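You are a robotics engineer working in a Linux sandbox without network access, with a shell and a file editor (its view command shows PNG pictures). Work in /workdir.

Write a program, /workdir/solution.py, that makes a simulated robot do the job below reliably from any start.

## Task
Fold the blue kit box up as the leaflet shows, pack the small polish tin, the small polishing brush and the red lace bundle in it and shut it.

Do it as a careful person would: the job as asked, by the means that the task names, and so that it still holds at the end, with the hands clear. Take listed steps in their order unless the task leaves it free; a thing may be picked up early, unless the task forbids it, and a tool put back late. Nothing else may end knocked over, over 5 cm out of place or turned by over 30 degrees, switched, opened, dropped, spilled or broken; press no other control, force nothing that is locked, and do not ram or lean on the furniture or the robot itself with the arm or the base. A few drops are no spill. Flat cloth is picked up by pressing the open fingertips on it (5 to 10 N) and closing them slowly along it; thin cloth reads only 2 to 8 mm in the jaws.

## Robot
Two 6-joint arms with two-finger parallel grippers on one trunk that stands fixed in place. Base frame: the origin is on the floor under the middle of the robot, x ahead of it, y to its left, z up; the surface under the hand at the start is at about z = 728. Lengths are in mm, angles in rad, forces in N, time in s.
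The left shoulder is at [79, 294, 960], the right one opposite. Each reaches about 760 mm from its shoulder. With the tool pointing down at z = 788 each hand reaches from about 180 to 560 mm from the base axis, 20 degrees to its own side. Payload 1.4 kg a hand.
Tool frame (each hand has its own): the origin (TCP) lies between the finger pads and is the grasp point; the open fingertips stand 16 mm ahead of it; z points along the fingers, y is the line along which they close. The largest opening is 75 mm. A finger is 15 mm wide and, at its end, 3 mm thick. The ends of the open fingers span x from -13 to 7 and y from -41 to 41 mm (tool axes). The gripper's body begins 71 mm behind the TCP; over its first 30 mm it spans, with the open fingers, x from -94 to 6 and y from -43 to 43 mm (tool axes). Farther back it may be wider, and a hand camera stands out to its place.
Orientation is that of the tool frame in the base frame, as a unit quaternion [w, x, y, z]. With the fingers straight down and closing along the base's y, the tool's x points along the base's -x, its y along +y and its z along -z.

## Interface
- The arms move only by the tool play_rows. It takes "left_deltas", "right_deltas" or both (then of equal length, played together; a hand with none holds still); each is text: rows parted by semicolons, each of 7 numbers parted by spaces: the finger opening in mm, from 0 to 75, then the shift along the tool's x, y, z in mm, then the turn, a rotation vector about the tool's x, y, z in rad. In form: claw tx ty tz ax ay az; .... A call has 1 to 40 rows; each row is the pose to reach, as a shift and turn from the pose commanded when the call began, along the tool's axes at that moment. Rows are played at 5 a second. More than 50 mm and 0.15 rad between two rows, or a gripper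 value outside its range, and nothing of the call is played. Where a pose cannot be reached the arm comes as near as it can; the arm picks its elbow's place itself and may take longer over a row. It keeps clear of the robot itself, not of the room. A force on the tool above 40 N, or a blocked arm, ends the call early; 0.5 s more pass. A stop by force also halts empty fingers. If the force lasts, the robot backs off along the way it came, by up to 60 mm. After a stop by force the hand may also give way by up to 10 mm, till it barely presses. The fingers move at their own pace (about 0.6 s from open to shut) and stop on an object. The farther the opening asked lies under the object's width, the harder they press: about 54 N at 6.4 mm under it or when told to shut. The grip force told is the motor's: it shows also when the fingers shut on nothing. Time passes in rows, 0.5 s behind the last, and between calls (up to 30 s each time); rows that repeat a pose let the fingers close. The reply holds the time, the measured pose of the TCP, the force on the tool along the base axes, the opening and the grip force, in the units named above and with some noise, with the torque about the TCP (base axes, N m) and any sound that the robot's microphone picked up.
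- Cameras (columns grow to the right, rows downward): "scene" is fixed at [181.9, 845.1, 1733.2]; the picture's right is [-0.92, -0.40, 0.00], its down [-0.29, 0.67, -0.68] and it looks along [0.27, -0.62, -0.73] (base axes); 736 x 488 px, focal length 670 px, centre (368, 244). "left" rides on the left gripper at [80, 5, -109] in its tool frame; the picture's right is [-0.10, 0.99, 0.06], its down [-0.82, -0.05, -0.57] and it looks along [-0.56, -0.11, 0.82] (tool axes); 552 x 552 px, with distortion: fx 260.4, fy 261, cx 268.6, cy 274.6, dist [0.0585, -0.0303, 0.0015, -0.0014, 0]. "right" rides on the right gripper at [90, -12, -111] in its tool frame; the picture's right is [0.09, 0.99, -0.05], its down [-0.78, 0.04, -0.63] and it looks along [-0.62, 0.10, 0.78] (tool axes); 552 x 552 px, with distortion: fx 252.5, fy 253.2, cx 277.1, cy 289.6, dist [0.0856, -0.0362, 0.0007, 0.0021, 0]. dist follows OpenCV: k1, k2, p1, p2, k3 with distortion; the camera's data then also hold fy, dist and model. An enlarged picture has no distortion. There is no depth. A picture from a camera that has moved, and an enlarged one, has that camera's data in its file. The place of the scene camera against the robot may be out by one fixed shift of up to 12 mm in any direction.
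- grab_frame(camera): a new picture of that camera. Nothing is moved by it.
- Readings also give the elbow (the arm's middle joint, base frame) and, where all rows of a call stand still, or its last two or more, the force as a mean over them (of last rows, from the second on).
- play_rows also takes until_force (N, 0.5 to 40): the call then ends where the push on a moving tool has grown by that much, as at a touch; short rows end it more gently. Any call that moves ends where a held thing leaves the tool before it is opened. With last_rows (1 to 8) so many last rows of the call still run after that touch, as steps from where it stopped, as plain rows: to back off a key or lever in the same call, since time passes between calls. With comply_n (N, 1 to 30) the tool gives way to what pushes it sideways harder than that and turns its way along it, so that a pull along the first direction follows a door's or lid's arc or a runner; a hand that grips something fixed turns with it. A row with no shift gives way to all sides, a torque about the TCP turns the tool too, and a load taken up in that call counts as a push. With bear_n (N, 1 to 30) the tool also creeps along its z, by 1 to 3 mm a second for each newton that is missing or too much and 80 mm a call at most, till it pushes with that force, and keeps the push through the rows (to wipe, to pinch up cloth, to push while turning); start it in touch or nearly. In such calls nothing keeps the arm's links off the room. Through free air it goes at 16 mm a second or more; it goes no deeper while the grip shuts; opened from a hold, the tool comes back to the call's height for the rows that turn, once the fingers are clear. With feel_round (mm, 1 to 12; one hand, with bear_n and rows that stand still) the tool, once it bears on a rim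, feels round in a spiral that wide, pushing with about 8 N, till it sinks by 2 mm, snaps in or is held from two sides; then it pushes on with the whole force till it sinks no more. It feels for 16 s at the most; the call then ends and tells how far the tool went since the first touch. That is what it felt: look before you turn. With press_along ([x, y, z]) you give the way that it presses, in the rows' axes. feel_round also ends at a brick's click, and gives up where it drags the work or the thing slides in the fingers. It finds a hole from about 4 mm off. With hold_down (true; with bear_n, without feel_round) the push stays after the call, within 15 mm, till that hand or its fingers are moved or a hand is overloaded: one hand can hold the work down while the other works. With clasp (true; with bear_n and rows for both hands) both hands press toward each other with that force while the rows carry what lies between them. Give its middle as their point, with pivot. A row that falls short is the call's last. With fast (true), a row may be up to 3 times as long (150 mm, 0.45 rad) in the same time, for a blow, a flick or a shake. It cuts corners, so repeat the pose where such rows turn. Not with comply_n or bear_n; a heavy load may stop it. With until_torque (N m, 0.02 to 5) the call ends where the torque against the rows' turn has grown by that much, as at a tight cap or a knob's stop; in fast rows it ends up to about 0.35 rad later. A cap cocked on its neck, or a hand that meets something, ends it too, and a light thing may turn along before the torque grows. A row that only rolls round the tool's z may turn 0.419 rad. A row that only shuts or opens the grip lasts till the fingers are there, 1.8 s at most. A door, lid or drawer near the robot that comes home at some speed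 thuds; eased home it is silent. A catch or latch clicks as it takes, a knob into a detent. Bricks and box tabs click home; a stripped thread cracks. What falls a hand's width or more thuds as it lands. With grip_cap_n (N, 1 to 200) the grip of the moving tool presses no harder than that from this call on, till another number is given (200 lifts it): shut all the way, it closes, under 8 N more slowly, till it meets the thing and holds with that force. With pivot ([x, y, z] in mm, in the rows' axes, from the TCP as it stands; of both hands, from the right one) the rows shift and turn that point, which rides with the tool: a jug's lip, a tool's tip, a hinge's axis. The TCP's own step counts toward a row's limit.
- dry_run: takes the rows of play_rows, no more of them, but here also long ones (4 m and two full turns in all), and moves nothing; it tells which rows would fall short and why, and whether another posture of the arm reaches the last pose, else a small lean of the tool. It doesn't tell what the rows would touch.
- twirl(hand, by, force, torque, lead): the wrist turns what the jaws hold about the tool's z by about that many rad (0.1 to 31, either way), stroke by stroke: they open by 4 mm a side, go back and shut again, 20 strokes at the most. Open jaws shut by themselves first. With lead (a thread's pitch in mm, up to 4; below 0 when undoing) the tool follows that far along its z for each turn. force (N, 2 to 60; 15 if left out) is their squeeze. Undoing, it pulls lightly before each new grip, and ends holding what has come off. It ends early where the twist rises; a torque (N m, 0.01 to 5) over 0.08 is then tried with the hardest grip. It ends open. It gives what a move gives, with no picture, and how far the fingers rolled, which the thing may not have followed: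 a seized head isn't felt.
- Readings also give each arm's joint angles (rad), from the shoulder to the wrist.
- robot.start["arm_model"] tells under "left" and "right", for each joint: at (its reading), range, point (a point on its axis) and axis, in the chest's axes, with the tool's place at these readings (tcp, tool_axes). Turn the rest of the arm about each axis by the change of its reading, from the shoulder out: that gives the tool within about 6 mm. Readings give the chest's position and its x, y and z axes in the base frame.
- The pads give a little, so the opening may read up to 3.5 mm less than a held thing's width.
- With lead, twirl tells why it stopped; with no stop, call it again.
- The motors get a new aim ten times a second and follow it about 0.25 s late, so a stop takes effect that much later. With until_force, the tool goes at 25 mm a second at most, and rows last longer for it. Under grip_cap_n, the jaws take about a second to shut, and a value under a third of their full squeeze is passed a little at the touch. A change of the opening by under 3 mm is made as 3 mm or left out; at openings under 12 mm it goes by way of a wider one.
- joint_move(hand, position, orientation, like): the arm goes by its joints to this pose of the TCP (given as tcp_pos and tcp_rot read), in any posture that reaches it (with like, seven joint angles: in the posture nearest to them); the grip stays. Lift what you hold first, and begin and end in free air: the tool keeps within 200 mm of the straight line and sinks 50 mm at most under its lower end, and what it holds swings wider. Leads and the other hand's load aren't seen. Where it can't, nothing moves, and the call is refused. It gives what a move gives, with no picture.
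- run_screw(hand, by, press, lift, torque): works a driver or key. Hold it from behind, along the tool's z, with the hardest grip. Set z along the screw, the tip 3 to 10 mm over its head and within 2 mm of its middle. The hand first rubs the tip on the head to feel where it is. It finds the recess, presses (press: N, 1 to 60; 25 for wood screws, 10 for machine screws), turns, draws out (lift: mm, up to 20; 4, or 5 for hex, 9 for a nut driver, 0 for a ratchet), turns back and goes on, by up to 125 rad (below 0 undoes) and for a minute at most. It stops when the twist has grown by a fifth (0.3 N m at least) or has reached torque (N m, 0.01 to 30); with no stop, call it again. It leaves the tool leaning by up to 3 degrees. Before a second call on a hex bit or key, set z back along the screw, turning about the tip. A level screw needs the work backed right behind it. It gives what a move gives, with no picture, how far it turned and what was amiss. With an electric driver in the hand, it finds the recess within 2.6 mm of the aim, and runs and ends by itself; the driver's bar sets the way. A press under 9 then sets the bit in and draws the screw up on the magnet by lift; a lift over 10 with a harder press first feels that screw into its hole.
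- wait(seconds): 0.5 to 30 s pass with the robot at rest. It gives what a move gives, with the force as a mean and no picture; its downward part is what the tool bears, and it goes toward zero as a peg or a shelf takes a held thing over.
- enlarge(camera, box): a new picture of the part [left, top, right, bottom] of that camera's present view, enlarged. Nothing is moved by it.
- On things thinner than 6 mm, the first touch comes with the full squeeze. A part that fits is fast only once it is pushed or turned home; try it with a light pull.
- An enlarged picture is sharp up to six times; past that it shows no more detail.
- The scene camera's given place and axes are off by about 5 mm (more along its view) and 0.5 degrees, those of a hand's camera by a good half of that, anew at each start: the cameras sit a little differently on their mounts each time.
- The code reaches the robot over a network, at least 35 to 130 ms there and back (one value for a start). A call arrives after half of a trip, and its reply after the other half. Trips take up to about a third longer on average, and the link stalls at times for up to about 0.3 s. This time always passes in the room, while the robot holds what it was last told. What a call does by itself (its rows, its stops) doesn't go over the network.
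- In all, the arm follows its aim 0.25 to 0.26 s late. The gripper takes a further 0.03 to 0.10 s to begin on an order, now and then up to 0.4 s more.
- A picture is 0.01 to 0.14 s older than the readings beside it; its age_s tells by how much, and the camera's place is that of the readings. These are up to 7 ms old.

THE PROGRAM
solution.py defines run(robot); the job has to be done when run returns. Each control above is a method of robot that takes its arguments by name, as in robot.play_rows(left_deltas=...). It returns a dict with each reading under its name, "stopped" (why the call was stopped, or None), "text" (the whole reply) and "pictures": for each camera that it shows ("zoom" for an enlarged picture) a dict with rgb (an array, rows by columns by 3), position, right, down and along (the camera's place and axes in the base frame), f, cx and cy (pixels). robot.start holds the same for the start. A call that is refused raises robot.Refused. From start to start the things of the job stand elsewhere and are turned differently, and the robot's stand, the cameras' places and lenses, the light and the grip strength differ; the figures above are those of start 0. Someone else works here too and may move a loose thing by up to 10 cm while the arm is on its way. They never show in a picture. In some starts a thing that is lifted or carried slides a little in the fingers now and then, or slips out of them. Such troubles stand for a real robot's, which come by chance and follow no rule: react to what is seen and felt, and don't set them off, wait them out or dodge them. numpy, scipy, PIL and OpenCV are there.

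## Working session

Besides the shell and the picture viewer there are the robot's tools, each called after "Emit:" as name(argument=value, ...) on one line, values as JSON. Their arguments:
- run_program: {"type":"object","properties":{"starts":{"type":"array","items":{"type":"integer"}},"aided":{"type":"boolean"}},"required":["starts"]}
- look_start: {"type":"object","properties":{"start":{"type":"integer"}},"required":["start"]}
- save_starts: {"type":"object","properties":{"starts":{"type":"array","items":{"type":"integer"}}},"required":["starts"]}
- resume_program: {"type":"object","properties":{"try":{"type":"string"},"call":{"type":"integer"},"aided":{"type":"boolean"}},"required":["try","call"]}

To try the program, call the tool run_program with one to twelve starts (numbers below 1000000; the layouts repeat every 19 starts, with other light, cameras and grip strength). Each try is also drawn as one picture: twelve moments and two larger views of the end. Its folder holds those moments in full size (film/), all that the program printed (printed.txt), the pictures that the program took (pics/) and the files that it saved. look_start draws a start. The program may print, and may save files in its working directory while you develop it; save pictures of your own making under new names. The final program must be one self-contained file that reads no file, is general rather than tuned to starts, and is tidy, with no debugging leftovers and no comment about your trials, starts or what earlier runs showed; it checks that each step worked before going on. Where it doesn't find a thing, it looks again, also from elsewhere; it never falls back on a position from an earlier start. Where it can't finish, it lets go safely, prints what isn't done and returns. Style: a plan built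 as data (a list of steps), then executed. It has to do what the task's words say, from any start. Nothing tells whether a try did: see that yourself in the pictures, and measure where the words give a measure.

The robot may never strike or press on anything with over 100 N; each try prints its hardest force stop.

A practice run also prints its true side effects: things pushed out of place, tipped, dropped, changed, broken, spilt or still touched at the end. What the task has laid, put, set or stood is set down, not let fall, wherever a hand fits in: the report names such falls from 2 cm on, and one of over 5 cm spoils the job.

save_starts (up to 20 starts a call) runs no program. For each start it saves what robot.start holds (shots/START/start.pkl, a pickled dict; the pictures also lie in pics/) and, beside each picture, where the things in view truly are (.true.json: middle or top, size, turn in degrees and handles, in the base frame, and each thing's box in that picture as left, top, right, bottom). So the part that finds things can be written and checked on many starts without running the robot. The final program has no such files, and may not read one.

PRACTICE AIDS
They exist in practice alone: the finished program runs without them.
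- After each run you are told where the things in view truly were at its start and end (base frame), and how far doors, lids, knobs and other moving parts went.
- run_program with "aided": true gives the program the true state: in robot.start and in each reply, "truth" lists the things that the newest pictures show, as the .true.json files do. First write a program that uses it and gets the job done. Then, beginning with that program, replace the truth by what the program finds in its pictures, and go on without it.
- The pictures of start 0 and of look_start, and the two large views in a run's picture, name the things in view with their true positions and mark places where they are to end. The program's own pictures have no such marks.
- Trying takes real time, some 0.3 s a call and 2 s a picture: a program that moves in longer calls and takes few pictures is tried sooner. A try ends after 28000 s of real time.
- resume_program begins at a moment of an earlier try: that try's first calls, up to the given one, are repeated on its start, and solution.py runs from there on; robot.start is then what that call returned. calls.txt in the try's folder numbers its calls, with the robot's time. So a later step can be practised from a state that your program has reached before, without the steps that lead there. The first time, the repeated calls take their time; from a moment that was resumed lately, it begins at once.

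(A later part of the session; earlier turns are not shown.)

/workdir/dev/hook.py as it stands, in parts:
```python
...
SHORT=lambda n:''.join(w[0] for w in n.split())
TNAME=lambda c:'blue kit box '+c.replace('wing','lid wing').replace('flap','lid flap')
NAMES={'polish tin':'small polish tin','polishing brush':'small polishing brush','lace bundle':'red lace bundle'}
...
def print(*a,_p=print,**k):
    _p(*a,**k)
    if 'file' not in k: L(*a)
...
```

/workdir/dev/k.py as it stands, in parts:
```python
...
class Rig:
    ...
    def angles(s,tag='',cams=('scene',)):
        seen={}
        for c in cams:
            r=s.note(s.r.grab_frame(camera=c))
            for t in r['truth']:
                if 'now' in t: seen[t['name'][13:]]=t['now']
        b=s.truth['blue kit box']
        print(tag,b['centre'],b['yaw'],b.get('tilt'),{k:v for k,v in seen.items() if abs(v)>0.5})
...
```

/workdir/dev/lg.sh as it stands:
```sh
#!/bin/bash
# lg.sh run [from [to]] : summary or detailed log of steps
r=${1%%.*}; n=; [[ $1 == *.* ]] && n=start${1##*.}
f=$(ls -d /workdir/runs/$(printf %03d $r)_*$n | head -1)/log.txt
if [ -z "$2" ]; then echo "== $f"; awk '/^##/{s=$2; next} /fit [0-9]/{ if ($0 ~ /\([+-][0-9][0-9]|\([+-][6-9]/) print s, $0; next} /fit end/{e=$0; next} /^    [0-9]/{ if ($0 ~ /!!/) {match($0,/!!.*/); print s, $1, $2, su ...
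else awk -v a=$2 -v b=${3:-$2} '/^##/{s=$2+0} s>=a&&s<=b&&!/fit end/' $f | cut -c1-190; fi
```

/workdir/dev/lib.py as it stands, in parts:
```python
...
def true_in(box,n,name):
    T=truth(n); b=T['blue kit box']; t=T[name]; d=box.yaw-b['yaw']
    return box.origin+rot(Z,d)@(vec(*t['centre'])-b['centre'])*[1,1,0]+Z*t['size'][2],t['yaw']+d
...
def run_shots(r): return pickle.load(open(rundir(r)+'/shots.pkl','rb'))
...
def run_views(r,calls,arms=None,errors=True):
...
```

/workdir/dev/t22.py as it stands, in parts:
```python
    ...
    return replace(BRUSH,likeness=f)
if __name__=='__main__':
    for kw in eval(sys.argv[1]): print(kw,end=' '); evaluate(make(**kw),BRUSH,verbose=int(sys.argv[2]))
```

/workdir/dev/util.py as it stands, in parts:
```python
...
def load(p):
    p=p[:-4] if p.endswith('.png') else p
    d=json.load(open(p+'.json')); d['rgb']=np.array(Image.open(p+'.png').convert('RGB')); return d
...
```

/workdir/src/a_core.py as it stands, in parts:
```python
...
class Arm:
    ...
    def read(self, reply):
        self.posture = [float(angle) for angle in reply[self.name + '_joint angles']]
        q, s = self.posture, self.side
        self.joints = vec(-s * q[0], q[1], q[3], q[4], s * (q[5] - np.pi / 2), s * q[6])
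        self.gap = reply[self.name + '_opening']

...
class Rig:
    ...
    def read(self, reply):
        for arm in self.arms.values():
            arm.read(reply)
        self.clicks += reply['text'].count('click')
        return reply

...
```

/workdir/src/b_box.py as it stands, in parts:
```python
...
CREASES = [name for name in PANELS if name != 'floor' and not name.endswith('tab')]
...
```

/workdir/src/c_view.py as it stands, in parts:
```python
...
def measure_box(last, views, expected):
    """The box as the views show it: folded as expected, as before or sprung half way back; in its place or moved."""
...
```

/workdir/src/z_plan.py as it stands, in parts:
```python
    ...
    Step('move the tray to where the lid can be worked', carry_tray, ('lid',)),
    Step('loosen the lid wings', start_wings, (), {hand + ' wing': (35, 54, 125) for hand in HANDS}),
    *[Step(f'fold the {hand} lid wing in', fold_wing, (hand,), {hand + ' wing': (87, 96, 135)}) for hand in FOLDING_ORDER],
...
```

```bash
cd /workdir; cat src/c_view.py src/d_things.py; sed -i 's/if (\$0 ~ \/\\(\[+-\]\[0-9\]\[0-9\]|\\(\[+-\]\[6-9\]\/)/if ($0 ~ \/\\([+-](1[7-9]|[2-9][0-9])\/)/; s/ END{print e}//' dev/lg.sh; cat dev/t18.py dev/t13.py
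```

```text
# ---------------------------------------------------------------- pictures

def sample(image, pixels):
    """The image at these pixel positions, 0 outside it."""
    if not pixels.size:
        return np.zeros(pixels.shape[:-1])
    grid = pixels.astype(np.float32).reshape(-1, pixels.shape[-2], 2)
    return cv2.remap(image, grid, None, cv2.INTER_LINEAR).reshape(pixels.shape[:-1] + image.shape[2:])


def blur(image, sigma):
    return cv2.GaussianBlur(image.astype(np.float32), (0, 0), sigma)


def fill(image, points, value=1):
    cv2.fillConvexPoly(image, cv2.convexHull(np.rint(np.clip(points, -4000, 4000) * 8).astype(np.int32)), value, shift=3)


class Grid:
    """A square raster over the table; columns run along the base's x, rows along its y."""

    def __init__(self, middle, reach, cell):
        self.cell, self.corner = cell, np.asarray(middle[:2], float) - reach
        steps = [np.arange(0, 2 * r, cell) for r in np.broadcast_to(reach, 2)]
        self.xy = np.stack(np.meshgrid(*steps), -1) + self.corner
        self.shape = self.xy.shape[:2]

    def at(self, z):
        return np.dstack([self.xy, np.full(self.shape, z)])

    def cells(self, points):
        return (points[..., :2] - self.corner) / self.cell

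    def paint(self, solids):
        image = np.zeros(self.shape, np.float32)
        for solid in solids:
            fill(image, self.cells(solid))
        return image


class View:
    """A hand camera's picture, with the arm's readings at that moment."""

    def __init__(self, picture, arm, other):
        self.arm, self.joints, self.sense = arm, arm.joints, arm.sense
        tip, axes = arm.forward(arm.joints)
        self.eye = (picture['position'] - tip) @ axes
        self.lens = axes.T @ np.array([picture[k] for k in ('right', 'down', 'along')]).T
        self.focal, self.centre = vec(picture['f'], picture.get('fy', picture['f'])), vec(picture['cx'], picture['cy']) - .5
        self.distortion = picture.get('dist', np.zeros(5))
        self.wobble = np.zeros(6)           # this picture's own error of pose
        self.rgb = blur(picture['rgb'], .7)
        self.free = self.unhidden(other)
        red, blue = self.rgb[..., 0], self.rgb[..., 2]
        tint = np.log((blue + 4) / (red + 4))
        seen = tint[self.free > 0]
        card = np.clip(np.median(seen[seen > np.percentile(seen, 99) - .3]), .5, 1.1)
        wood = np.median(np.r_[seen[seen < card - .9], card - 1.2])
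        self.tint = ((tint - wood) / (card - wood)).astype(np.float32)      # 0 on wood, 1 on card
        self.near_blue = cv2.dilate(self.tint, np.ones((5, 5)))
        self.blueness = (blue - np.exp(wood) * red).astype(np.float32)

    def unhidden(self, other):
        """1 where the picture shows neither this hand nor the other arm."""
        free, half = np.ones(self.rgb.shape[:2], np.float32), self.arm.gap / 2
        finger = [(5, -1, 1), (5, 4, 1), (-6, -1, 1), (-6, 4, 1), (9, -2, -30), (8, 14, -40), (6, -4, -80), (6, 26, -80),
                  (-60, -2, -68), (-60, 24, -68)]
        parts = [[(x, s * (half + y), z) for x, y, z in finger] for s in (1, -1)]
        parts += [[(x, y, z) for x in (8, -94) for y in (-62, 0, 62) for z in (-76, -150)]]
        for part in parts:
            fill(free, self.pixels((part - self.eye) @ self.lens), 0)
        eye, axes = self.camera()
        for *middle, radius in other.balls(Goal(*other.pose(), other.gap)):
            local = (middle - eye) @ axes
            if local[2] > radius:
                ring = np.array([rot(local, a) @ unit(np.cross(local, X)) for a in range(0, 360, 30)])
                fill(free, self.pixels(local + (radius + 6) * ring), 0)
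        return cv2.erode(free, np.ones((9, 9)), borderValue=0)

    def camera(self):
        tip, axes = self.arm.pose(self.joints, self.sense)
        error = self.arm.error[LENS]
        return (tip + axes @ (self.eye + error[:3]) + self.wobble[:3],
                exp(self.wobble[3:]) @ axes @ exp(error[3:]) @ self.lens)

    def pixels(self, local):
        k1, k2, p1, p2, k3 = self.distortion
        x, y = np.moveaxis(local[..., :2] / np.maximum(local[..., 2:], 1), -1, 0)
        r = np.minimum(x * x + y * y, 2.6)
        gain, near = 1 + k1 * r + k2 * r ** 2 + k3 * r ** 3, r < 2.6
        return self.centre + self.focal * np.stack([x * gain + near * (2 * p1 * x * y + p2 * (r + 2 * x * x)),
                                                    y * gain + near * (2 * p2 * x * y + p1 * (r + 2 * y * y))], -1)

    def project(self, points):
        eye, axes = self.camera()
        return self.pixels((points - eye) @ axes)

    def shadow(self, points, z):
        """Where the lines of sight through the points meet the level z."""
        eye = self.camera()[0]
        return eye + (points - eye) * (eye[2] - z) / np.maximum(eye[2] - points[..., 2:], 20)

    def find_edges(self, pixels, out, reach):
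        """How far along its way out the blue ends near each pixel, and whether it does."""
        steps = np.arange(-reach - 2.5, reach + 2.6, .5)
        lines = pixels[:, None] + out[:, None] * steps[:, None]
        blue, tint, free = (sample(image, lines) for image in (self.blueness, self.tint, self.free))
        drop = (blue[:, 2:-6] - blue[:, 6:-2]) / (np.abs(blue[:, :-8]) + 8)
        real = (tint[:, :-8] > .65) & (tint[:, :-8] - tint[:, 7:-1] > .22) & (tint[:, 7:-1] < .68) & (free[:, 8:] > .5)
        merit = (drop * real * (1 - .5 * (steps[4:-4] / reach) ** 2))[:, 1:-1]
        row, best = np.arange(len(pixels)), merit.argmax(1) + 1
        before, peak, after = (drop[row, best + k] for k in (-1, 0, 1))
        nudge = np.clip((before - after) / (2 * (before - 2 * peak + after) - 1e-6), -1, 1)
        return steps[4:-4][best] + .5 * nudge, merit[row, best - 1] > .15


# ------------------------------------------------------------ finding the box

WOBBLE = vec(.4, .4, .4, .002, .002, .002)


def match_silhouette(box, views, reach, turns):
    """The box, shifted and turned so that it covers most blue and least else in the views."""
    grid = Grid(box.origin, reach + 290, 5)
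    stencil, best = Grid(box.origin, 290, 5), (-np.inf, box)
    maps = [sample(np.interp(v.tint, (.2, .45, .65, .85), (-1, -.2, -.2, 1)).astype(np.float32) * v.free,
                   v.project(grid.at(box.origin[2]))) for v in views]
    for turn in turns:
        turned = Box(box.origin, wrap(box.yaw + turn), box.angles)
        solids = turned.solids()
        cuts = np.cumsum([len(solid) for solid in solids])[:-1]
        score = sum(cv2.matchTemplate(
            image, stencil.paint(np.split(v.shadow(np.concatenate(solids), box.origin[2]), cuts)), cv2.TM_CCORR)
            for v, image in zip(views, maps))
        _, top, _, cell = cv2.minMaxLoc(score)
        if top > best[0]:
            turned.origin[:2] += vec(*cell) * grid.cell - reach
            best = top, turned
    return best[1], best[0] * grid.cell ** 2


def support(box, views, names=PANELS, reach=2):
    """How many edge points of these panels the views should show, how many they do, and how many have no blue near."""
    counts = np.zeros(3)
    for view in views:
        points, out, _ = box.edges(view, names)
        pixels = view.project(points)
        counts += len(points), view.find_edges(pixels, out, reach)[1].sum(), (sample(view.near_blue, pixels) < .55).sum()
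    return counts


def merit(box, views, names=PANELS, reach=2):
    return support(box, views, names, reach) @ (-.3, 1, -2)


def scan_crease(box, views, crease):
    """If the views do not bear out the crease's angle, sets it to the one that they bear out best."""
    names, guess, merits = [n for n in PANELS if crease in lineage(n)], box.angles[crease], {}
    due, met, _ = support(box, views, names)
    if met < .7 * due - 3:
        for box.angles[crease] in np.arange(-24, 125, 4):
            merits[box.angles[crease]] = merit(box, views, names, 3) - .03 * abs(box.angles[crease] - guess)
        box.angles[crease] = float(max(merits, key=merits.get))


class Fit:
    """Least squares over the box, each view's wobble and, if asked for, the errors of both arms."""

    def __init__(self, box, views, spread, doubts=None):
        self.box, self.views = box, views
        self.arms = list(doubts or ())
        blocks = [np.diag(np.r_[spread] ** 2.0), *(doubts or {}).values()]
        blocks += [np.diag((WOBBLE if doubts else 2 * WOBBLE) ** 2)] * len(views)
        ends = np.cumsum([len(block) for block in blocks])
        self.parts = {key: slice(a, b) for key, a, b in zip([box, *self.arms, *views], [0, *ends], ends)}
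        self.prior = self.weight = block_diag(*map(np.linalg.inv, blocks))
        self.change = np.zeros(ends[-1])

    def slopes(self, view, points, out, owners):
        """How far each point moves along its way in the picture, for each unknown."""
        pixels = view.project(points + np.r_[np.zeros((1, 3)), .01 * np.eye(3)][:, None])
        pull = 100 * ((pixels[1:] - pixels[0]) * out).sum(-1).T
        slopes, frames = np.zeros((len(points), len(self.change))), self.box.frames()
        slopes[:, :3], slopes[:, 3] = pull, np.radians(np.cross(points - self.box.origin, pull)[:, 2])
        for k, crease in enumerate(CREASES):
            (turn, shift), panel = frames[crease], PANELS[crease]
            moved = np.isin(owners, [n for n in PANELS if crease in lineage(n)])
            slopes[:, 4 + k] = moved * np.radians(np.cross(points - turn @ panel.point - shift, pull) @ turn @ panel.axis)
        slopes[:, self.parts[view]] = -np.c_[pull, np.cross(points - view.camera()[0], pull)]
        if self.arms:
            slopes[:, self.parts[view.arm]] = slopes[:, self.parts[view]] @ view.arm.sensitivity(view.joints, view.sense, view.camera()[0])
        return slopes

    def solve(self, slopes, misses, scale):
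        """One robust step that moves the points by their misses."""
        slopes, misses, step = np.concatenate(slopes), np.concatenate(misses), np.zeros(len(self.change))
        for width in (3 * scale, 1.5 * scale, scale, scale):
            weighted = slopes.T * (.1 / width ** 2 / (1 + ((misses - slopes @ step) / width) ** 2) ** 2)
            self.weight = self.prior + weighted @ slopes
            step = np.linalg.solve(self.weight, weighted @ misses - self.prior @ self.change)
        self.apply(step)

    def apply(self, step):
        self.change = self.change + step
        self.box.origin, self.box.yaw = self.box.origin + step[:3], self.box.yaw + step[3]
        for crease, more in zip(CREASES, step[4:]):
            self.box.angles[crease] += more
        for arm in self.arms:
            arm.error = arm.error + step[self.parts[arm]]
        for view in self.views:
            view.wobble = view.wobble + step[self.parts[view]]

    def undo(self):
        self.apply(-self.change)

    def doubt(self, arm):
        return np.linalg.inv(self.weight)[self.parts[arm], self.parts[arm]]

    def touch(self, arm, height):
        """Takes in that the fingertips now stand this high over the table."""
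        tip, slope = arm.pose()[0], np.zeros(len(self.change))
        slope[2] = -1
        slope[self.parts[arm]][:LENS.start] = arm.sensitivity(arm.joints, arm.sense, tip)[2, :LENS.start]
        self.weight = self.weight + np.outer(slope, slope) / .3 ** 2
        self.apply(np.linalg.solve(self.weight, slope) * (self.box.origin[2] + height - tip[2]) / .3 ** 2)

    def pull_to(self, sightings):
        """Roughly brings the box to where each view by itself shows it."""
        aims = {view: view.project(np.concatenate(seen.solids())) for view, seen in sightings.items()}
        for _ in range(4):
            slopes, misses = [], []
            for view, aim in aims.items():
                keep = sample(view.free, aim) > .5
                points = np.concatenate(self.box.solids())[keep]
                for way in np.eye(2):
                    slopes.append(self.slopes(view, points, way, np.array(['floor'] * len(points))))
                    misses.append((aim[keep] - view.project(points)) @ way)
            self.solve(slopes, misses, max(8, np.abs(np.concatenate(misses)).mean()))

    def follow_edges(self, reaches):
        for reach in reaches:
            slopes, misses = [], []
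            for view in self.views:
                points, out, owners = self.box.edges(view)
                miss, met = view.find_edges(view.project(points), out, reach)
                slopes.append(self.slopes(view, points[met], out[met], owners[met]))
                misses.append(miss[met])
            self.solve(slopes, misses, max(reach / 4, .7))


def fit_blank(guess, views, doubts, z_spread):
    """Fits the flat blank, which lies near the guess, together with the errors of the arms."""
    sightings = {view: match_silhouette(guess, [view], 60, range(-12, 13, 3)) for view in views}
    sightings = {view: box for view, (box, area) in sightings.items() if area > 9000}
    fit = Fit(guess, list(sightings), [300, 300, z_spread, 60] + [.01] * len(CREASES), doubts)
    if sightings:
        fit.pull_to(sightings)
        fit.follow_edges((16, 12, 8, 5, 3, 3))
    return fit


def find_blank(views, doubts, z):
    """The fit of the flat blank, wherever and whichever way round it lies."""
    first = match_silhouette(Box((420, 0, z), 0), views, 320, range(0, 360, 6))[0]
    second = match_silhouette(first.with_middle(first.middle, first.yaw + 180), views, 60, range(-12, 13, 6))[0]
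    merits = []
    for guess in first, second:
        fit = fit_blank(guess, views, doubts, 8)
        merits.append(support(guess, views)[1])
        fit.undo()
    if max(merits) < 200:
        raise Failed('the flat box is not seen')
    return fit_blank((first, second)[np.argmax(merits)], views, doubts, 8)


def refit_box(box, views, loose=()):
    """The box, drawn onto the edges near it."""
    box = Box(box.origin, box.yaw, box.angles)
    for view in views:
        view.wobble = np.zeros(6)
    Fit(box, views, [6, 6, .3, 3] + [10 if crease in loose else 4 for crease in CREASES]).follow_edges((10, 7, 5, 3, 3))
    return box


def measure_box(last, views, expected):
    """The box as the views show it: folded as expected, as before or sprung half way back; in its place or moved."""
    fits = []
    for moved, shares in (False, (0, 1)), (False, (.55,)), (True, (0, 1)):
        for share in shares if expected else shares[1:]:
            guess = Box(last.origin, last.yaw, {crease: angle + share * (expected.get(crease, angle) - angle)
                                                for crease, angle in last.angles.items()})
            box = refit_box(match_silhouette(guess, views, 150, range(-69, 70, 3))[0] if moved else guess, views, expected)
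            fits.append(Box(box.origin, box.yaw, box.angles))
            for crease in CREASES:
                scan_crease(box, views, crease)
            fits.append(refit_box(box, views))
        best = max(fits[::-1], key=lambda fit: merit(fit, views))
        due, met, _ = support(best, views)
        if met > max(.75 * due, 100):
            break
    return best if met > max(.45 * due, 100) else None


# ------------------------------------------------- finding the things to pack

def ring(size, off, count):
    """Points round an upright capsule of this length and width, by so much outside its outline."""
    radius, half = size[1] / 2, (size[0] - size[1]) / 2
    along = np.arange(count // 2) / (count // 2) * (np.pi * radius + 2 * half)
    angle = np.minimum(along / radius, np.pi)
    x = half - np.maximum(along - np.pi * radius, 0) + (radius + off) * np.sin(angle)
    return np.r_[(side := np.c_[x, -(radius + off) * np.cos(angle)]), -side]


def weakest(values, share):
    """The mean of the smallest values along the first axis."""
    return np.sort(values, axis=0)[:int(share * len(values))].mean(0)


def standing_out(probe, size):
    """A patch of one hue that all round is lighter than what lies beside it, or differs from that in hue."""
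    inner, outer = (np.array([probe('light', spots), 3 * probe('red', spots), 1.5 * probe('yellow', spots)])
                    for spots in (ring(size, -3, 24), ring(size, 5, 24)))
    lighter, hue_step = inner[0] - outer[0], inner[1:] - outer[1:]
    usual = hue_step.mean(1, keepdims=True)
    edge = np.clip(lighter, 0, .4) + np.minimum((hue_step * usual).sum(0) / (np.linalg.norm(usual, axis=0) + 1e-6), .4)
    return weakest(edge, .2) - .15 * inner[1:].std(1).sum(0)


def tin_likeness(probe, size):
    """A disc full of lettering, with a pale ring and a dark rim, on plain wood; or one that glares or lies on the card."""
    busy = weakest(probe('busy', np.r_[ring(size, -5, 12), ring(size, -17, 6)]), .5)
    rim, pale = (probe('light', ring(size, off, 16)) for off in (-.5, -4.3))
    lettered = (4 * (busy - weakest(probe('busy', ring(size, 19, 16)), .85)) + weakest(pale - rim, .8) / 2
                + np.minimum(weakest(probe('light', ring(size, 13, 16)) - rim, .6), .15))
    return np.maximum(lettered, standing_out(probe, size))


def brush_likeness(probe, size):
    """A wooden back, seen whole or, if the brush has toppled, as a strip beside the dark bristles."""
    whole, strip = (standing_out(probe, part) - np.maximum(weakest(probe('tint', ring(part, -5, 12)), .6), 0)
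                    for part in (size, (size[0], 14)))
    one, middle, other = (probe('light', [(x, y) for x in range(-30, 31, 12)]) for y in (-11, 0, 11))
    return np.maximum(whole, np.minimum(strip, np.maximum(weakest(middle - one, .5), weakest(middle - other, .5)) - .3))


def laces_likeness(probe, size):
    """Two red ends with a white band between them."""
    ends = probe('red', [(x, y) for x in (-27, -20, 20, 27) for y in (-8, 8)] + [(-35, 0), (35, 0)])
    band = probe('red', [(x, y) for x in (-8, 8) for y in (-8, 8)])
    return weakest(ends, .7) - np.maximum(probe('red', ring(size, 6, 16)).mean(0), band.mean(0) + .2)


@dataclass(frozen=True)
class Thing:
    name: str
    size: tuple
    likeness: callable
    least: float            # the likeness under which it counts as not seen
    column: float           # where along the box it is packed

    @property
    def round(self):
        return self.size[0] == self.size[1]


TIN = Thing('polish tin', (51, 51, 19), tin_likeness, .15, 0)
BRUSH = Thing('polishing brush', (86, 30, 22), brush_likeness, .12, 55)
LACES = Thing('lace bundle', (80, 27, 18), laces_likeness, .3, 55)
THINGS = LACES, BRUSH, TIN


def likeness_maps(thing, views, grid, z, headings):
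    """How much each cell looks like the thing at each heading, over the views that see it from above."""
    margin = int(60 / grid.cell) + 1
    rows, columns = grid.shape
    reach = (vec(columns, rows) / 2 + margin) * grid.cell
    wide = Grid(grid.corner - margin * grid.cell + reach, reach, grid.cell)
    total, weights = np.zeros((2, len(headings), rows, columns))
    for view in views:
        pixels, eye = view.project(wide.at(z + thing.size[2] - 3)), view.camera()[0]
        steep = np.clip((eye[2] - z) / np.linalg.norm(eye - grid.at(z), axis=-1) - .55, 0, 1) ** 2 * 5
        if not steep.any():
            continue
        red, green, blue = np.moveaxis(np.log(blur(sample(view.rgb, pixels), 1.3 / grid.cell) + 6), -1, 0)
        maps = {'light': green, 'yellow': (red + green) / 2 - blue, 'red': red - green,
                'tint': sample(view.tint, pixels), 'free': sample(view.free, pixels),
                'busy': blur(np.minimum(np.hypot(*np.gradient(green)) / grid.cell, .06), 3 / grid.cell)}
        for k, heading in enumerate(headings):
            def probe(kind, spots):
                spots = np.asarray(spots) @ rot(Z, heading)[:2, :2].T / grid.cell + margin + vec(columns - 1, rows - 1) / 2
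                return np.array([cv2.getRectSubPix(maps[kind], (columns, rows), tuple(spot)) for spot in spots])
            weight = steep * (probe('free', ring(thing.size, 3, 12)) > .5).all(0)
            total[k] += weight * thing.likeness(probe, thing.size)
            weights[k] += weight
    return total / (weights + .1)


@dataclass
class Place:
    """The middle of a thing's underside, and the heading of its long side."""
    at: np.ndarray
    heading: float
    boxed: bool = False

    def outline(self, thing, margin=0):
        return ring(thing.size, margin, 20) @ rot(Z, self.heading)[:2, :2].T + self.at[:2]


def find_thing(thing, views, grid, z, allowed=True):
    """Where on the grid the views show the thing, or None."""
    headings = np.arange(0, 180, 180 if thing.round else 10)
    for _ in range(2):
        maps = likeness_maps(thing, views, grid, z, headings) * allowed
        k, *cell = np.unravel_index(maps.argmax(), maps.shape)
        place = Place(vec(*grid.xy[tuple(cell)], z), headings[k])
        grid, headings, allowed = Grid(place.at, 6, 1), place.heading + np.arange(-8, 9, 2), True
    return place if maps.max() > thing.least else None


def find_things(views, box, known):
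    """The known places, and those of the other things that the views show outside the box."""
    grid, places = Grid((490, 20), vec(310, 570), 3), dict(known)
    tray = [box.solids()[0]] if box.angles['front wall'] > 45 else []
    in_reach = np.linalg.norm(np.abs(grid.xy) - LEFT_FOOT[:2], axis=-1) < 650
    for thing in [thing for thing in THINGS if thing not in known]:
        taken = tray + [place.outline(other) for other, place in places.items()]
        place = find_thing(thing, views, grid, box.origin[2], in_reach & (distance_to(grid.paint(taken), grid) > 10))
        if place:
            places[thing] = place
    return places


def find_in_box(thing, views, box, others):
    """Where the views show the thing on the box's floor, beside the others' outlines, or None."""
    grid = Grid(box.origin, 90, 3)
    allowed = grid.paint([box.spread(symmetric([(80, -45), (80, 50)]))]) * (distance_to(grid.paint(others), grid) > 9)
    place = find_thing(replace(thing, least=thing.least + .04), views, grid, box.origin[2] + CARD, allowed)
    return place and replace(place, boxed=True)


def distance_to(mask, grid):
    """How far each cell lies outside the mask; below 0 inside it."""
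    return grid.cell * sum(sign * np.minimum(cv2.distanceTransform(np.uint8(part), cv2.DIST_L2, 5), 200)
                           for sign, part in ((1, mask == 0), (-1, mask != 0)))


class TableMap:
    """How far each spot lies inside the table's edge, from what has to stay put, and from what may be tall."""
    grid = Grid((540, 0), vec(370, 620), 2.5)

    def __init__(self, views, box, places):
        grid = self.grid
        points, weights, lines, woods = grid.at(box.origin[2] + 4), [], [], []
        for view in views:
            pixels, eye = view.project(points), view.camera()[0]
            seen = cv2.erode(sample(view.free, pixels), np.ones((9, 9))) > .99
            weights.append(seen * np.clip((eye[2] - points[..., 2]) / np.linalg.norm(eye - points, axis=-1) - .4, 0, .25))
            light = np.log(blur(sample(view.rgb, pixels)[..., 0], .6) + 8)
            line = np.maximum(cv2.morphologyEx(light, cv2.MORPH_BLACKHAT, np.ones((7, 7))), 1.3 * np.hypot(*np.gradient(light)))
            lines.append(np.minimum(cv2.dilate(line, np.ones((3, 3))), .4))
            woods.append(sample(view.tint, pixels) < .2)
        line, wood = ((np.array(weights) * values).sum(0) / (sum(weights) + .01) for values in (lines, woods))
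        loose = self.away_from(box.solids() + [place.outline(thing, 10) for thing, place in places.items()]) < 12
        _, marks, sizes, _ = cv2.connectedComponentsWithStats(np.uint8((line > .13) & ~loose))
        lengths = sizes[:, 2:4].max(1) * grid.cell
        outlined = (marks > 0) & (lengths > 32)[marks]
        outlined |= grid.paint([grid.xy[marks == k] for k in np.flatnonzero((lengths > 32) & (lengths < 230))]) > 0
        bare = cv2.morphologyEx(np.uint8((wood > .6) & ~outlined | loose), cv2.MORPH_OPEN, np.ones((5, 5)))
        regions = cv2.connectedComponents(bare, connectivity=4)[1]
        bare = regions == regions[tuple(np.rint(grid.cells(box.middle)[::-1]).astype(int))]
        self.inland = -distance_to(grid.paint([grid.xy[bare & (wood > .6)]]), grid)
        self.room = distance_to((self.inland > 15) & (grid.xy[..., 0] > 215) & ~bare, grid)
        self.headroom = distance_to(cv2.morphologyEx(np.uint8((wood < .6) & ~loose), cv2.MORPH_OPEN, np.ones((11, 11))), grid)

    def away_from(self, outlines):
        return distance_to(self.grid.paint(outlines), self.grid)

    def short(self, distances, points, least):
        """By how much the worst point of each set falls short of the least distance."""
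        cells = np.clip(np.rint(self.grid.cells(points)).astype(int), 0, np.subtract(self.grid.shape[::-1], 1))
        return np.maximum(least - distances[cells[..., 1], cells[..., 0]], 0).max(-1)
"""t18.py run call... : raw pictures with true thing outlines"""
exec(open('/workdir/dev/lib.py').read())
TN={'polish tin':'small polish tin','polishing brush':'small polishing brush','lace bundle':'red lace bundle'}
r=sys.argv[1]; ims=[]
for n in map(int,sys.argv[2:]):
    arms,(v,)=run_views(r,[n]); im=np.ascontiguousarray(np.array(Image.open(v.file).convert('RGB')))
    for th in THINGS:
        t=v.T.get(TN[th.name])
        if t:
            px=v.project(np.array([t['centre']],float))[0]; cv2.circle(im,tuple(map(int,px)),2,(0,255,0),-1)
    cv2.putText(im,str(n),(5,20),0,.7,(255,255,0),2); ims.append(im)
while len(ims)%3: ims.append(ims[0]*0)
Image.fromarray(np.vstack([np.hstack(ims[i:i+3]) for i in range(0,len(ims),3)])).save('/workdir/pics/s.png')
"""t13.py run call... : pictures of the look that ended at that call, with the fit drawn"""
exec(open('/workdir/dev/lib.py').read())
r=sys.argv[1]; S=run_shots(r); looks=pickle.load(open(rundir(r)+'/looks.pkl','rb')); ims=[]
for n in map(int,sys.argv[2:]):
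    calls=[c for c in S if c<=n][-4:]; arms,views=run_views(r,calls); b=measure_box(views[0].box,views,looks[max(k for k in looks if k<n)]); ims.append(np.hstack([draw(b,v)[40:470] for v in views[:2]])); ims.append(np.hstack([draw(b,v)[40:470] for v in views[2:]]))
    print(support(b,views),{k:int(v) for k,v in b.angles.items()})
Image.fromarray(np.vstack(ims)).save('/workdir/pics/s.png')
```

```bash
cd /workdir/dev; python3 t18.py 74.40 20 22 41 43 45 73; cp ../pics/s.png ../pics/s1.png; python3 t13.py 74.70 275; cat ds.py t23.py
```

```text
[951. 730.  70.] {'front wall': 0, 'wall top': -8, 'inner wall': 10, 'back wall': 17, 'lid': 0, 'flap': 0, 'right side': 81, 'right front ear': 88, 'right back ear': 88, 'right wing': 0, 'left side': 123, 'left front ear': 87, 'left back ear': 86, 'left wing': 0}
exec(open('/workdir/dev/lib.py').read())
class SV(View):
    def __init__(s,d):
        s.d=d; s.focal,s.centre,s.distortion=d['focal'],d['centre'],d['dist']
    rgb=property(lambda s:s.d['rgb'].astype(np.float32)); free=property(lambda s:s.d['free'].astype(np.float32)); tint=property(lambda s:s.d['tint'].astype(np.float32))
    def camera(s): return s.d['eye'],s.d['axes']
DS=[(t,SV(d),z,P,Box(*b),k) for t,d,z,P,b,k in pickle.load(open('/workdir/dev/things.pkl','rb'))]
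def shows(th,v,z,P,steep=.7):
    if th.name not in P: return False
    xy,h,size=P[th.name]; o=Place(vec(*xy,z),h).outline(th,4); eye=v.camera()[0]
    return (sample(v.free,v.project(np.c_[o,np.full(len(o),z+th.size[2])]))>.5).all() and (eye[2]-z)/np.linalg.norm(eye-vec(*xy,z))>steep
def crop(th,v,z,P,R=(62,40),cell=1):
    xy,h,size=P[th.name]; g=Grid((0,0),vec(*R),cell); pts=g.at(0)@rot(Z,h).T+vec(*xy,z+th.size[2]-3); return np.uint8(sample(v.rgb,v.project(pts)))
def evaluate(th,base,lm=None,R=120,verbose=8,sel=None):
    """true score vs best false score in single views"""
    lm=lm or likeness_maps; rows=[]
    for t,v,z,P,b,k in DS:
        if not shows(base,v,z,P,.75) or t in('s111l',) or t.startswith('68.27') and k>21 and int(t.split(':')[1])>420 or sel and not sel(t,k): continue
        xy,h,_=P[base.name]; grid=Grid(xy+(1.1,-1.3),R,3); H=np.arange(0,180,180 if th.round else 10)
        others=[Place(vec(*P[o.name][0],z),P[o.name][1]).outline(o) for o in THINGS if o is not base and o.name in P]
        m=lm(th,[v],grid,z,H)*(distance_to(grid.paint(others),grid)>5); d=np.linalg.norm(grid.xy-xy,axis=-1); top=m.max(0)
        near=np.where(d<12,top,-9); far=np.where(d>=15,top,-9); c=np.unravel_index(near.argmax(),d.shape); f=np.unravel_index(far.argmax(),d.shape)
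        far2=np.where(d>=45,top,-9)
        rows.append((near.max()-far.max(),t,near.max(),far.max(),far2.max(),grid.xy[c]-xy,grid.xy[f]-xy))
    rows.sort(key=lambda r:r[0]); A=np.array([r[2:5] for r in rows])
    print(len(rows),'wrong',sum(r[0]<0 for r in rows),'true pct',np.percentile(A[:,0],(0,5,20,50)).round(2).tolist(),'false(>45) pct',np.percentile(A[:,2],(50,80,95,100)).round(2).tolist())
    for r in rows[:verbose]: print('   %-10s true %.2f false %.2f %.2f'%r[1:5],r[5],r[6])
    return rows
exec(open('/workdir/dev/ds.py').read())
for th in [t for t in THINGS if t.name.split()[-1] in sys.argv[1:]]:
    print(th.name); evaluate(th,th,verbose=4)
    if 'all' not in sys.argv: continue
    G={}
    for t,v,z,P,b,k in DS:
        if k==0: G.setdefault(t.split(':')[0],[]).append((v,z,P))
    for key,L in G.items():
        views=[l[0] for l in L][:12]; _,z,P=L[0]; grid=Grid((490,20),vec(310,570),3)
        if th.name not in P: continue
        t0=time.time(); top=likeness_maps(th,views,grid,z,np.arange(0,180,180 if th.round else 10)).max(0); s=''; rest=np.ones(grid.shape,bool)
        for o in THINGS:
            if o.name in P: d=np.linalg.norm(grid.xy-P[o.name][0],axis=-1); s+=' %s %.2f'%(o.name.split()[-1],top[d<35].max()); rest&=d>35
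        c=np.unravel_index((top*rest).argmax(),top.shape); print('  ',key,s,'else %.2f'%top[c],grid.xy[c],'%.0fs'%(time.time()-t0))
```

View /workdir/pics/s1.png

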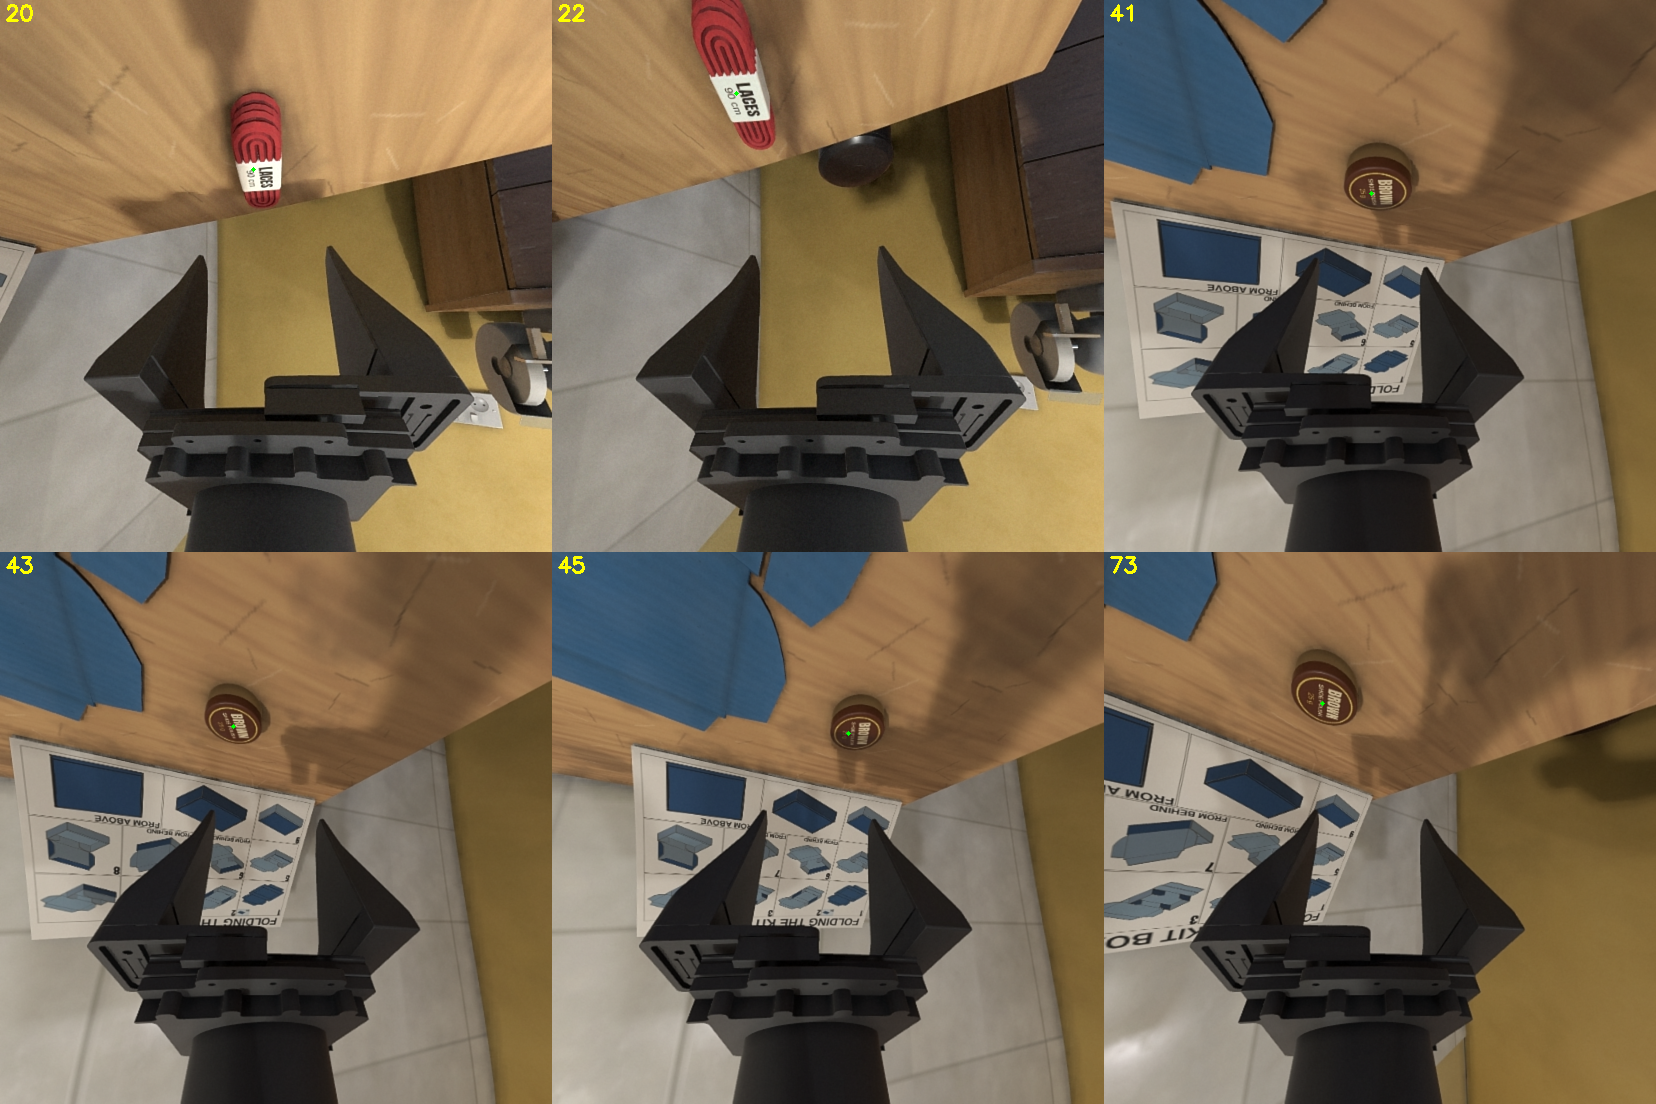

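View /workdir/pics/s.png

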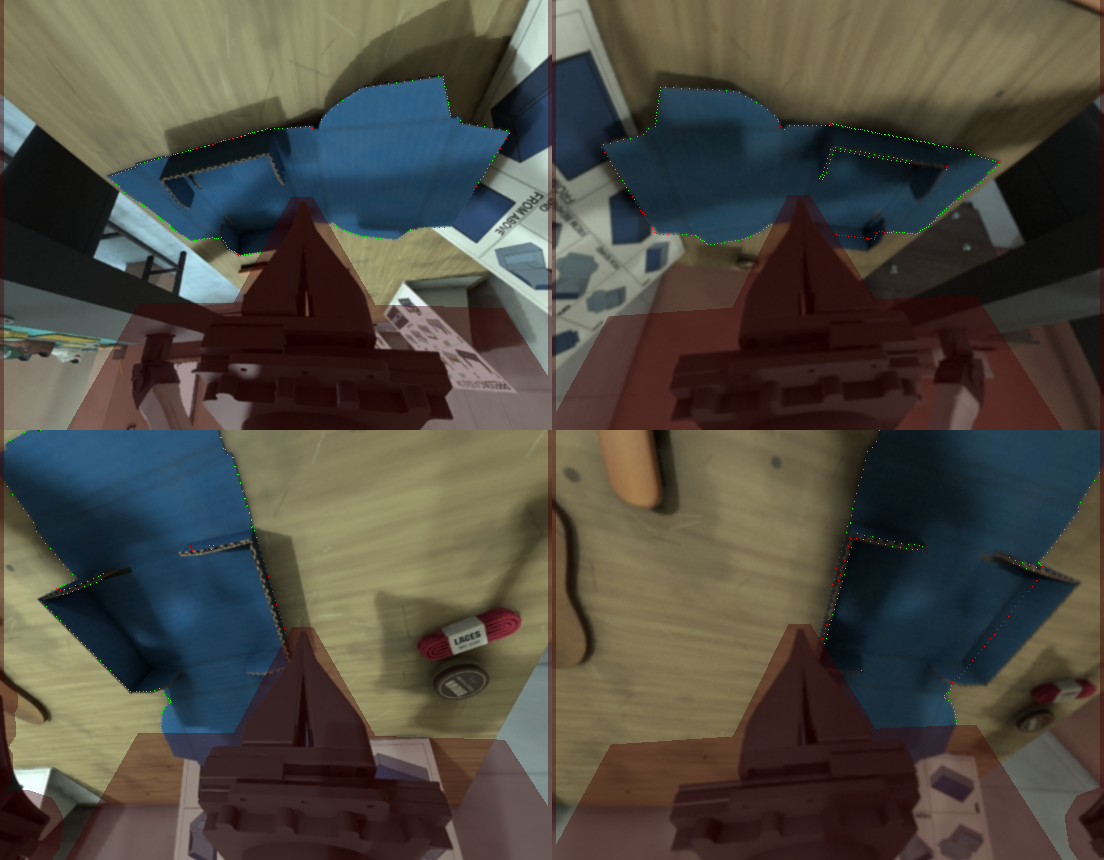

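```bash
cd /workdir/dev; nproc; free -g | head -2; df -h /workdir | tail -1; cat > t32.py <<'E'
"""t32.py runs... : re-measure all logged looks; report big angle errors"""
import os; os.environ['OMP_NUM_THREADS']=os.environ['OPENBLAS_NUM_THREADS']='1'
exec(open('/workdir/dev/lib.py').read())
cv2.setNumThreads(1)
from multiprocessing import Pool
SHORT=lambda n:''.join(w[0] for w in n.split())
TNAME=lambda c:'blue kit box '+c.replace('wing','lid wing').replace('flap','lid flap')
def one(a):
    r,n,exp=a; S=run_shots(r); calls=[c for c in S if c>n][:4]
    if len(calls)<4: return None
    arms,views=run_views(r,calls); last=views[0].box; b=measure_box(last,views,exp)
    if b is None: return r,n,S[calls[0]][5],None
    T=views[-1].T
    return r,calls[-1],S[calls[0]][5],{c:(T[TNAME(c)]['now'],b.angles[c],c in exp) for c in CREASES if TNAME(c) in T and any(TNAME(c) in v.seen for v in views)}
if __name__=='__main__':
    J=[]
    for R in sys.argv[1:]:
        for d in sorted(glob.glob(f'/workdir/runs/{int(R):03d}_*')):
            r=R+'.'+d.split('start')[-1]; J+=[(r,n,e) for n,e in pickle.load(open(d+'/looks.pkl','rb')).items() if e]
    t=time.time(); out=[o for o in Pool(os.cpu_count()).map(one,J,1) if o]; E={}
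    for r,n,k,d in out:
        if d is None: print(r,n,k,'None'); continue
        bad=['%s %.0f->%.0f'%(SHORT(c),t,b) for c,(t,b,_) in d.items() if abs(t-b)>13]
        if bad: print(r,n,k,*bad)
        for c,(tt,b,w) in d.items():
            if w: E.setdefault(c,[]).append(b-tt)
    print(len(out),'%.0fs'%(time.time()-t),' '.join('%s %.1f±%.1f'%(SHORT(c),np.mean(e),np.std(e)) for c,e in E.items()))
E
timeout 570 python3 t32.py 69 74
```

```text
2
               total        used        free      shared  buff/cache   available
Mem:               3           0           3           0           0           3
/dev/vda        252G  6.0G   76G   8% /Traceback (most recent call last):
  File "/workdir/dev/t32.py", line 19, in <module>
    r=R+'.'+d.split('start')[-1]; J+=[(r,n,e) for n,e in pickle.load(open(d+'/looks.pkl','rb')).items() if e]
                                                                     ~~~~^^^^^^^^^^^^^^^^^^^^^
FileNotFoundError: [Errno 2] No such file or directory: '/workdir/runs/069_start50/looks.pkl'
```

```bash
cd /workdir/dev; sed -i "s|for d in sorted(glob.glob(f'/workdir/runs/{int(R):03d}_\*')):|for d in sorted(os.path.dirname(f) for f in glob.glob(f'/workdir/runs/{int(R):03d}_*/looks.pkl')):|" t32.py; timeout 570 python3 t32.py 69 74
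```

```text
69.44 466 24 f 86->65
69.49 513 24 iw 90->25 f 84->65
69.52 116 6 rfe -1->84
69.52 287 13 ls 80->124
69.53 308 17 wt 91->44
69.53 328 18 wt 91->40 rw 100->115
69.53 347 19 wt 91->43 rw 100->115
69.53 364 20 wt 91->40
69.53 490 24 wt 89->42
69.55 546 24 ls 90->120
74.40 307 13 ls 81->124
74.65 380 20 iw 88->104
74.65 505 24 iw 90->104
74.70 275 13 ls 83->124
213 567s rs 0.6±0.5 rfe 3.1±14.7 rbe -1.0±1.2 ls -1.0±0.4 lfe 1.0±1.3 lbe -0.3±1.0 bw -0.7±0.8 fw -0.3±1.1 wt -5.3±1.4 iw 6.4±1.4 rw 3.3±5.0 lw -1.9±1.5 l 1.5±1.4 f -0.7±5.3
```

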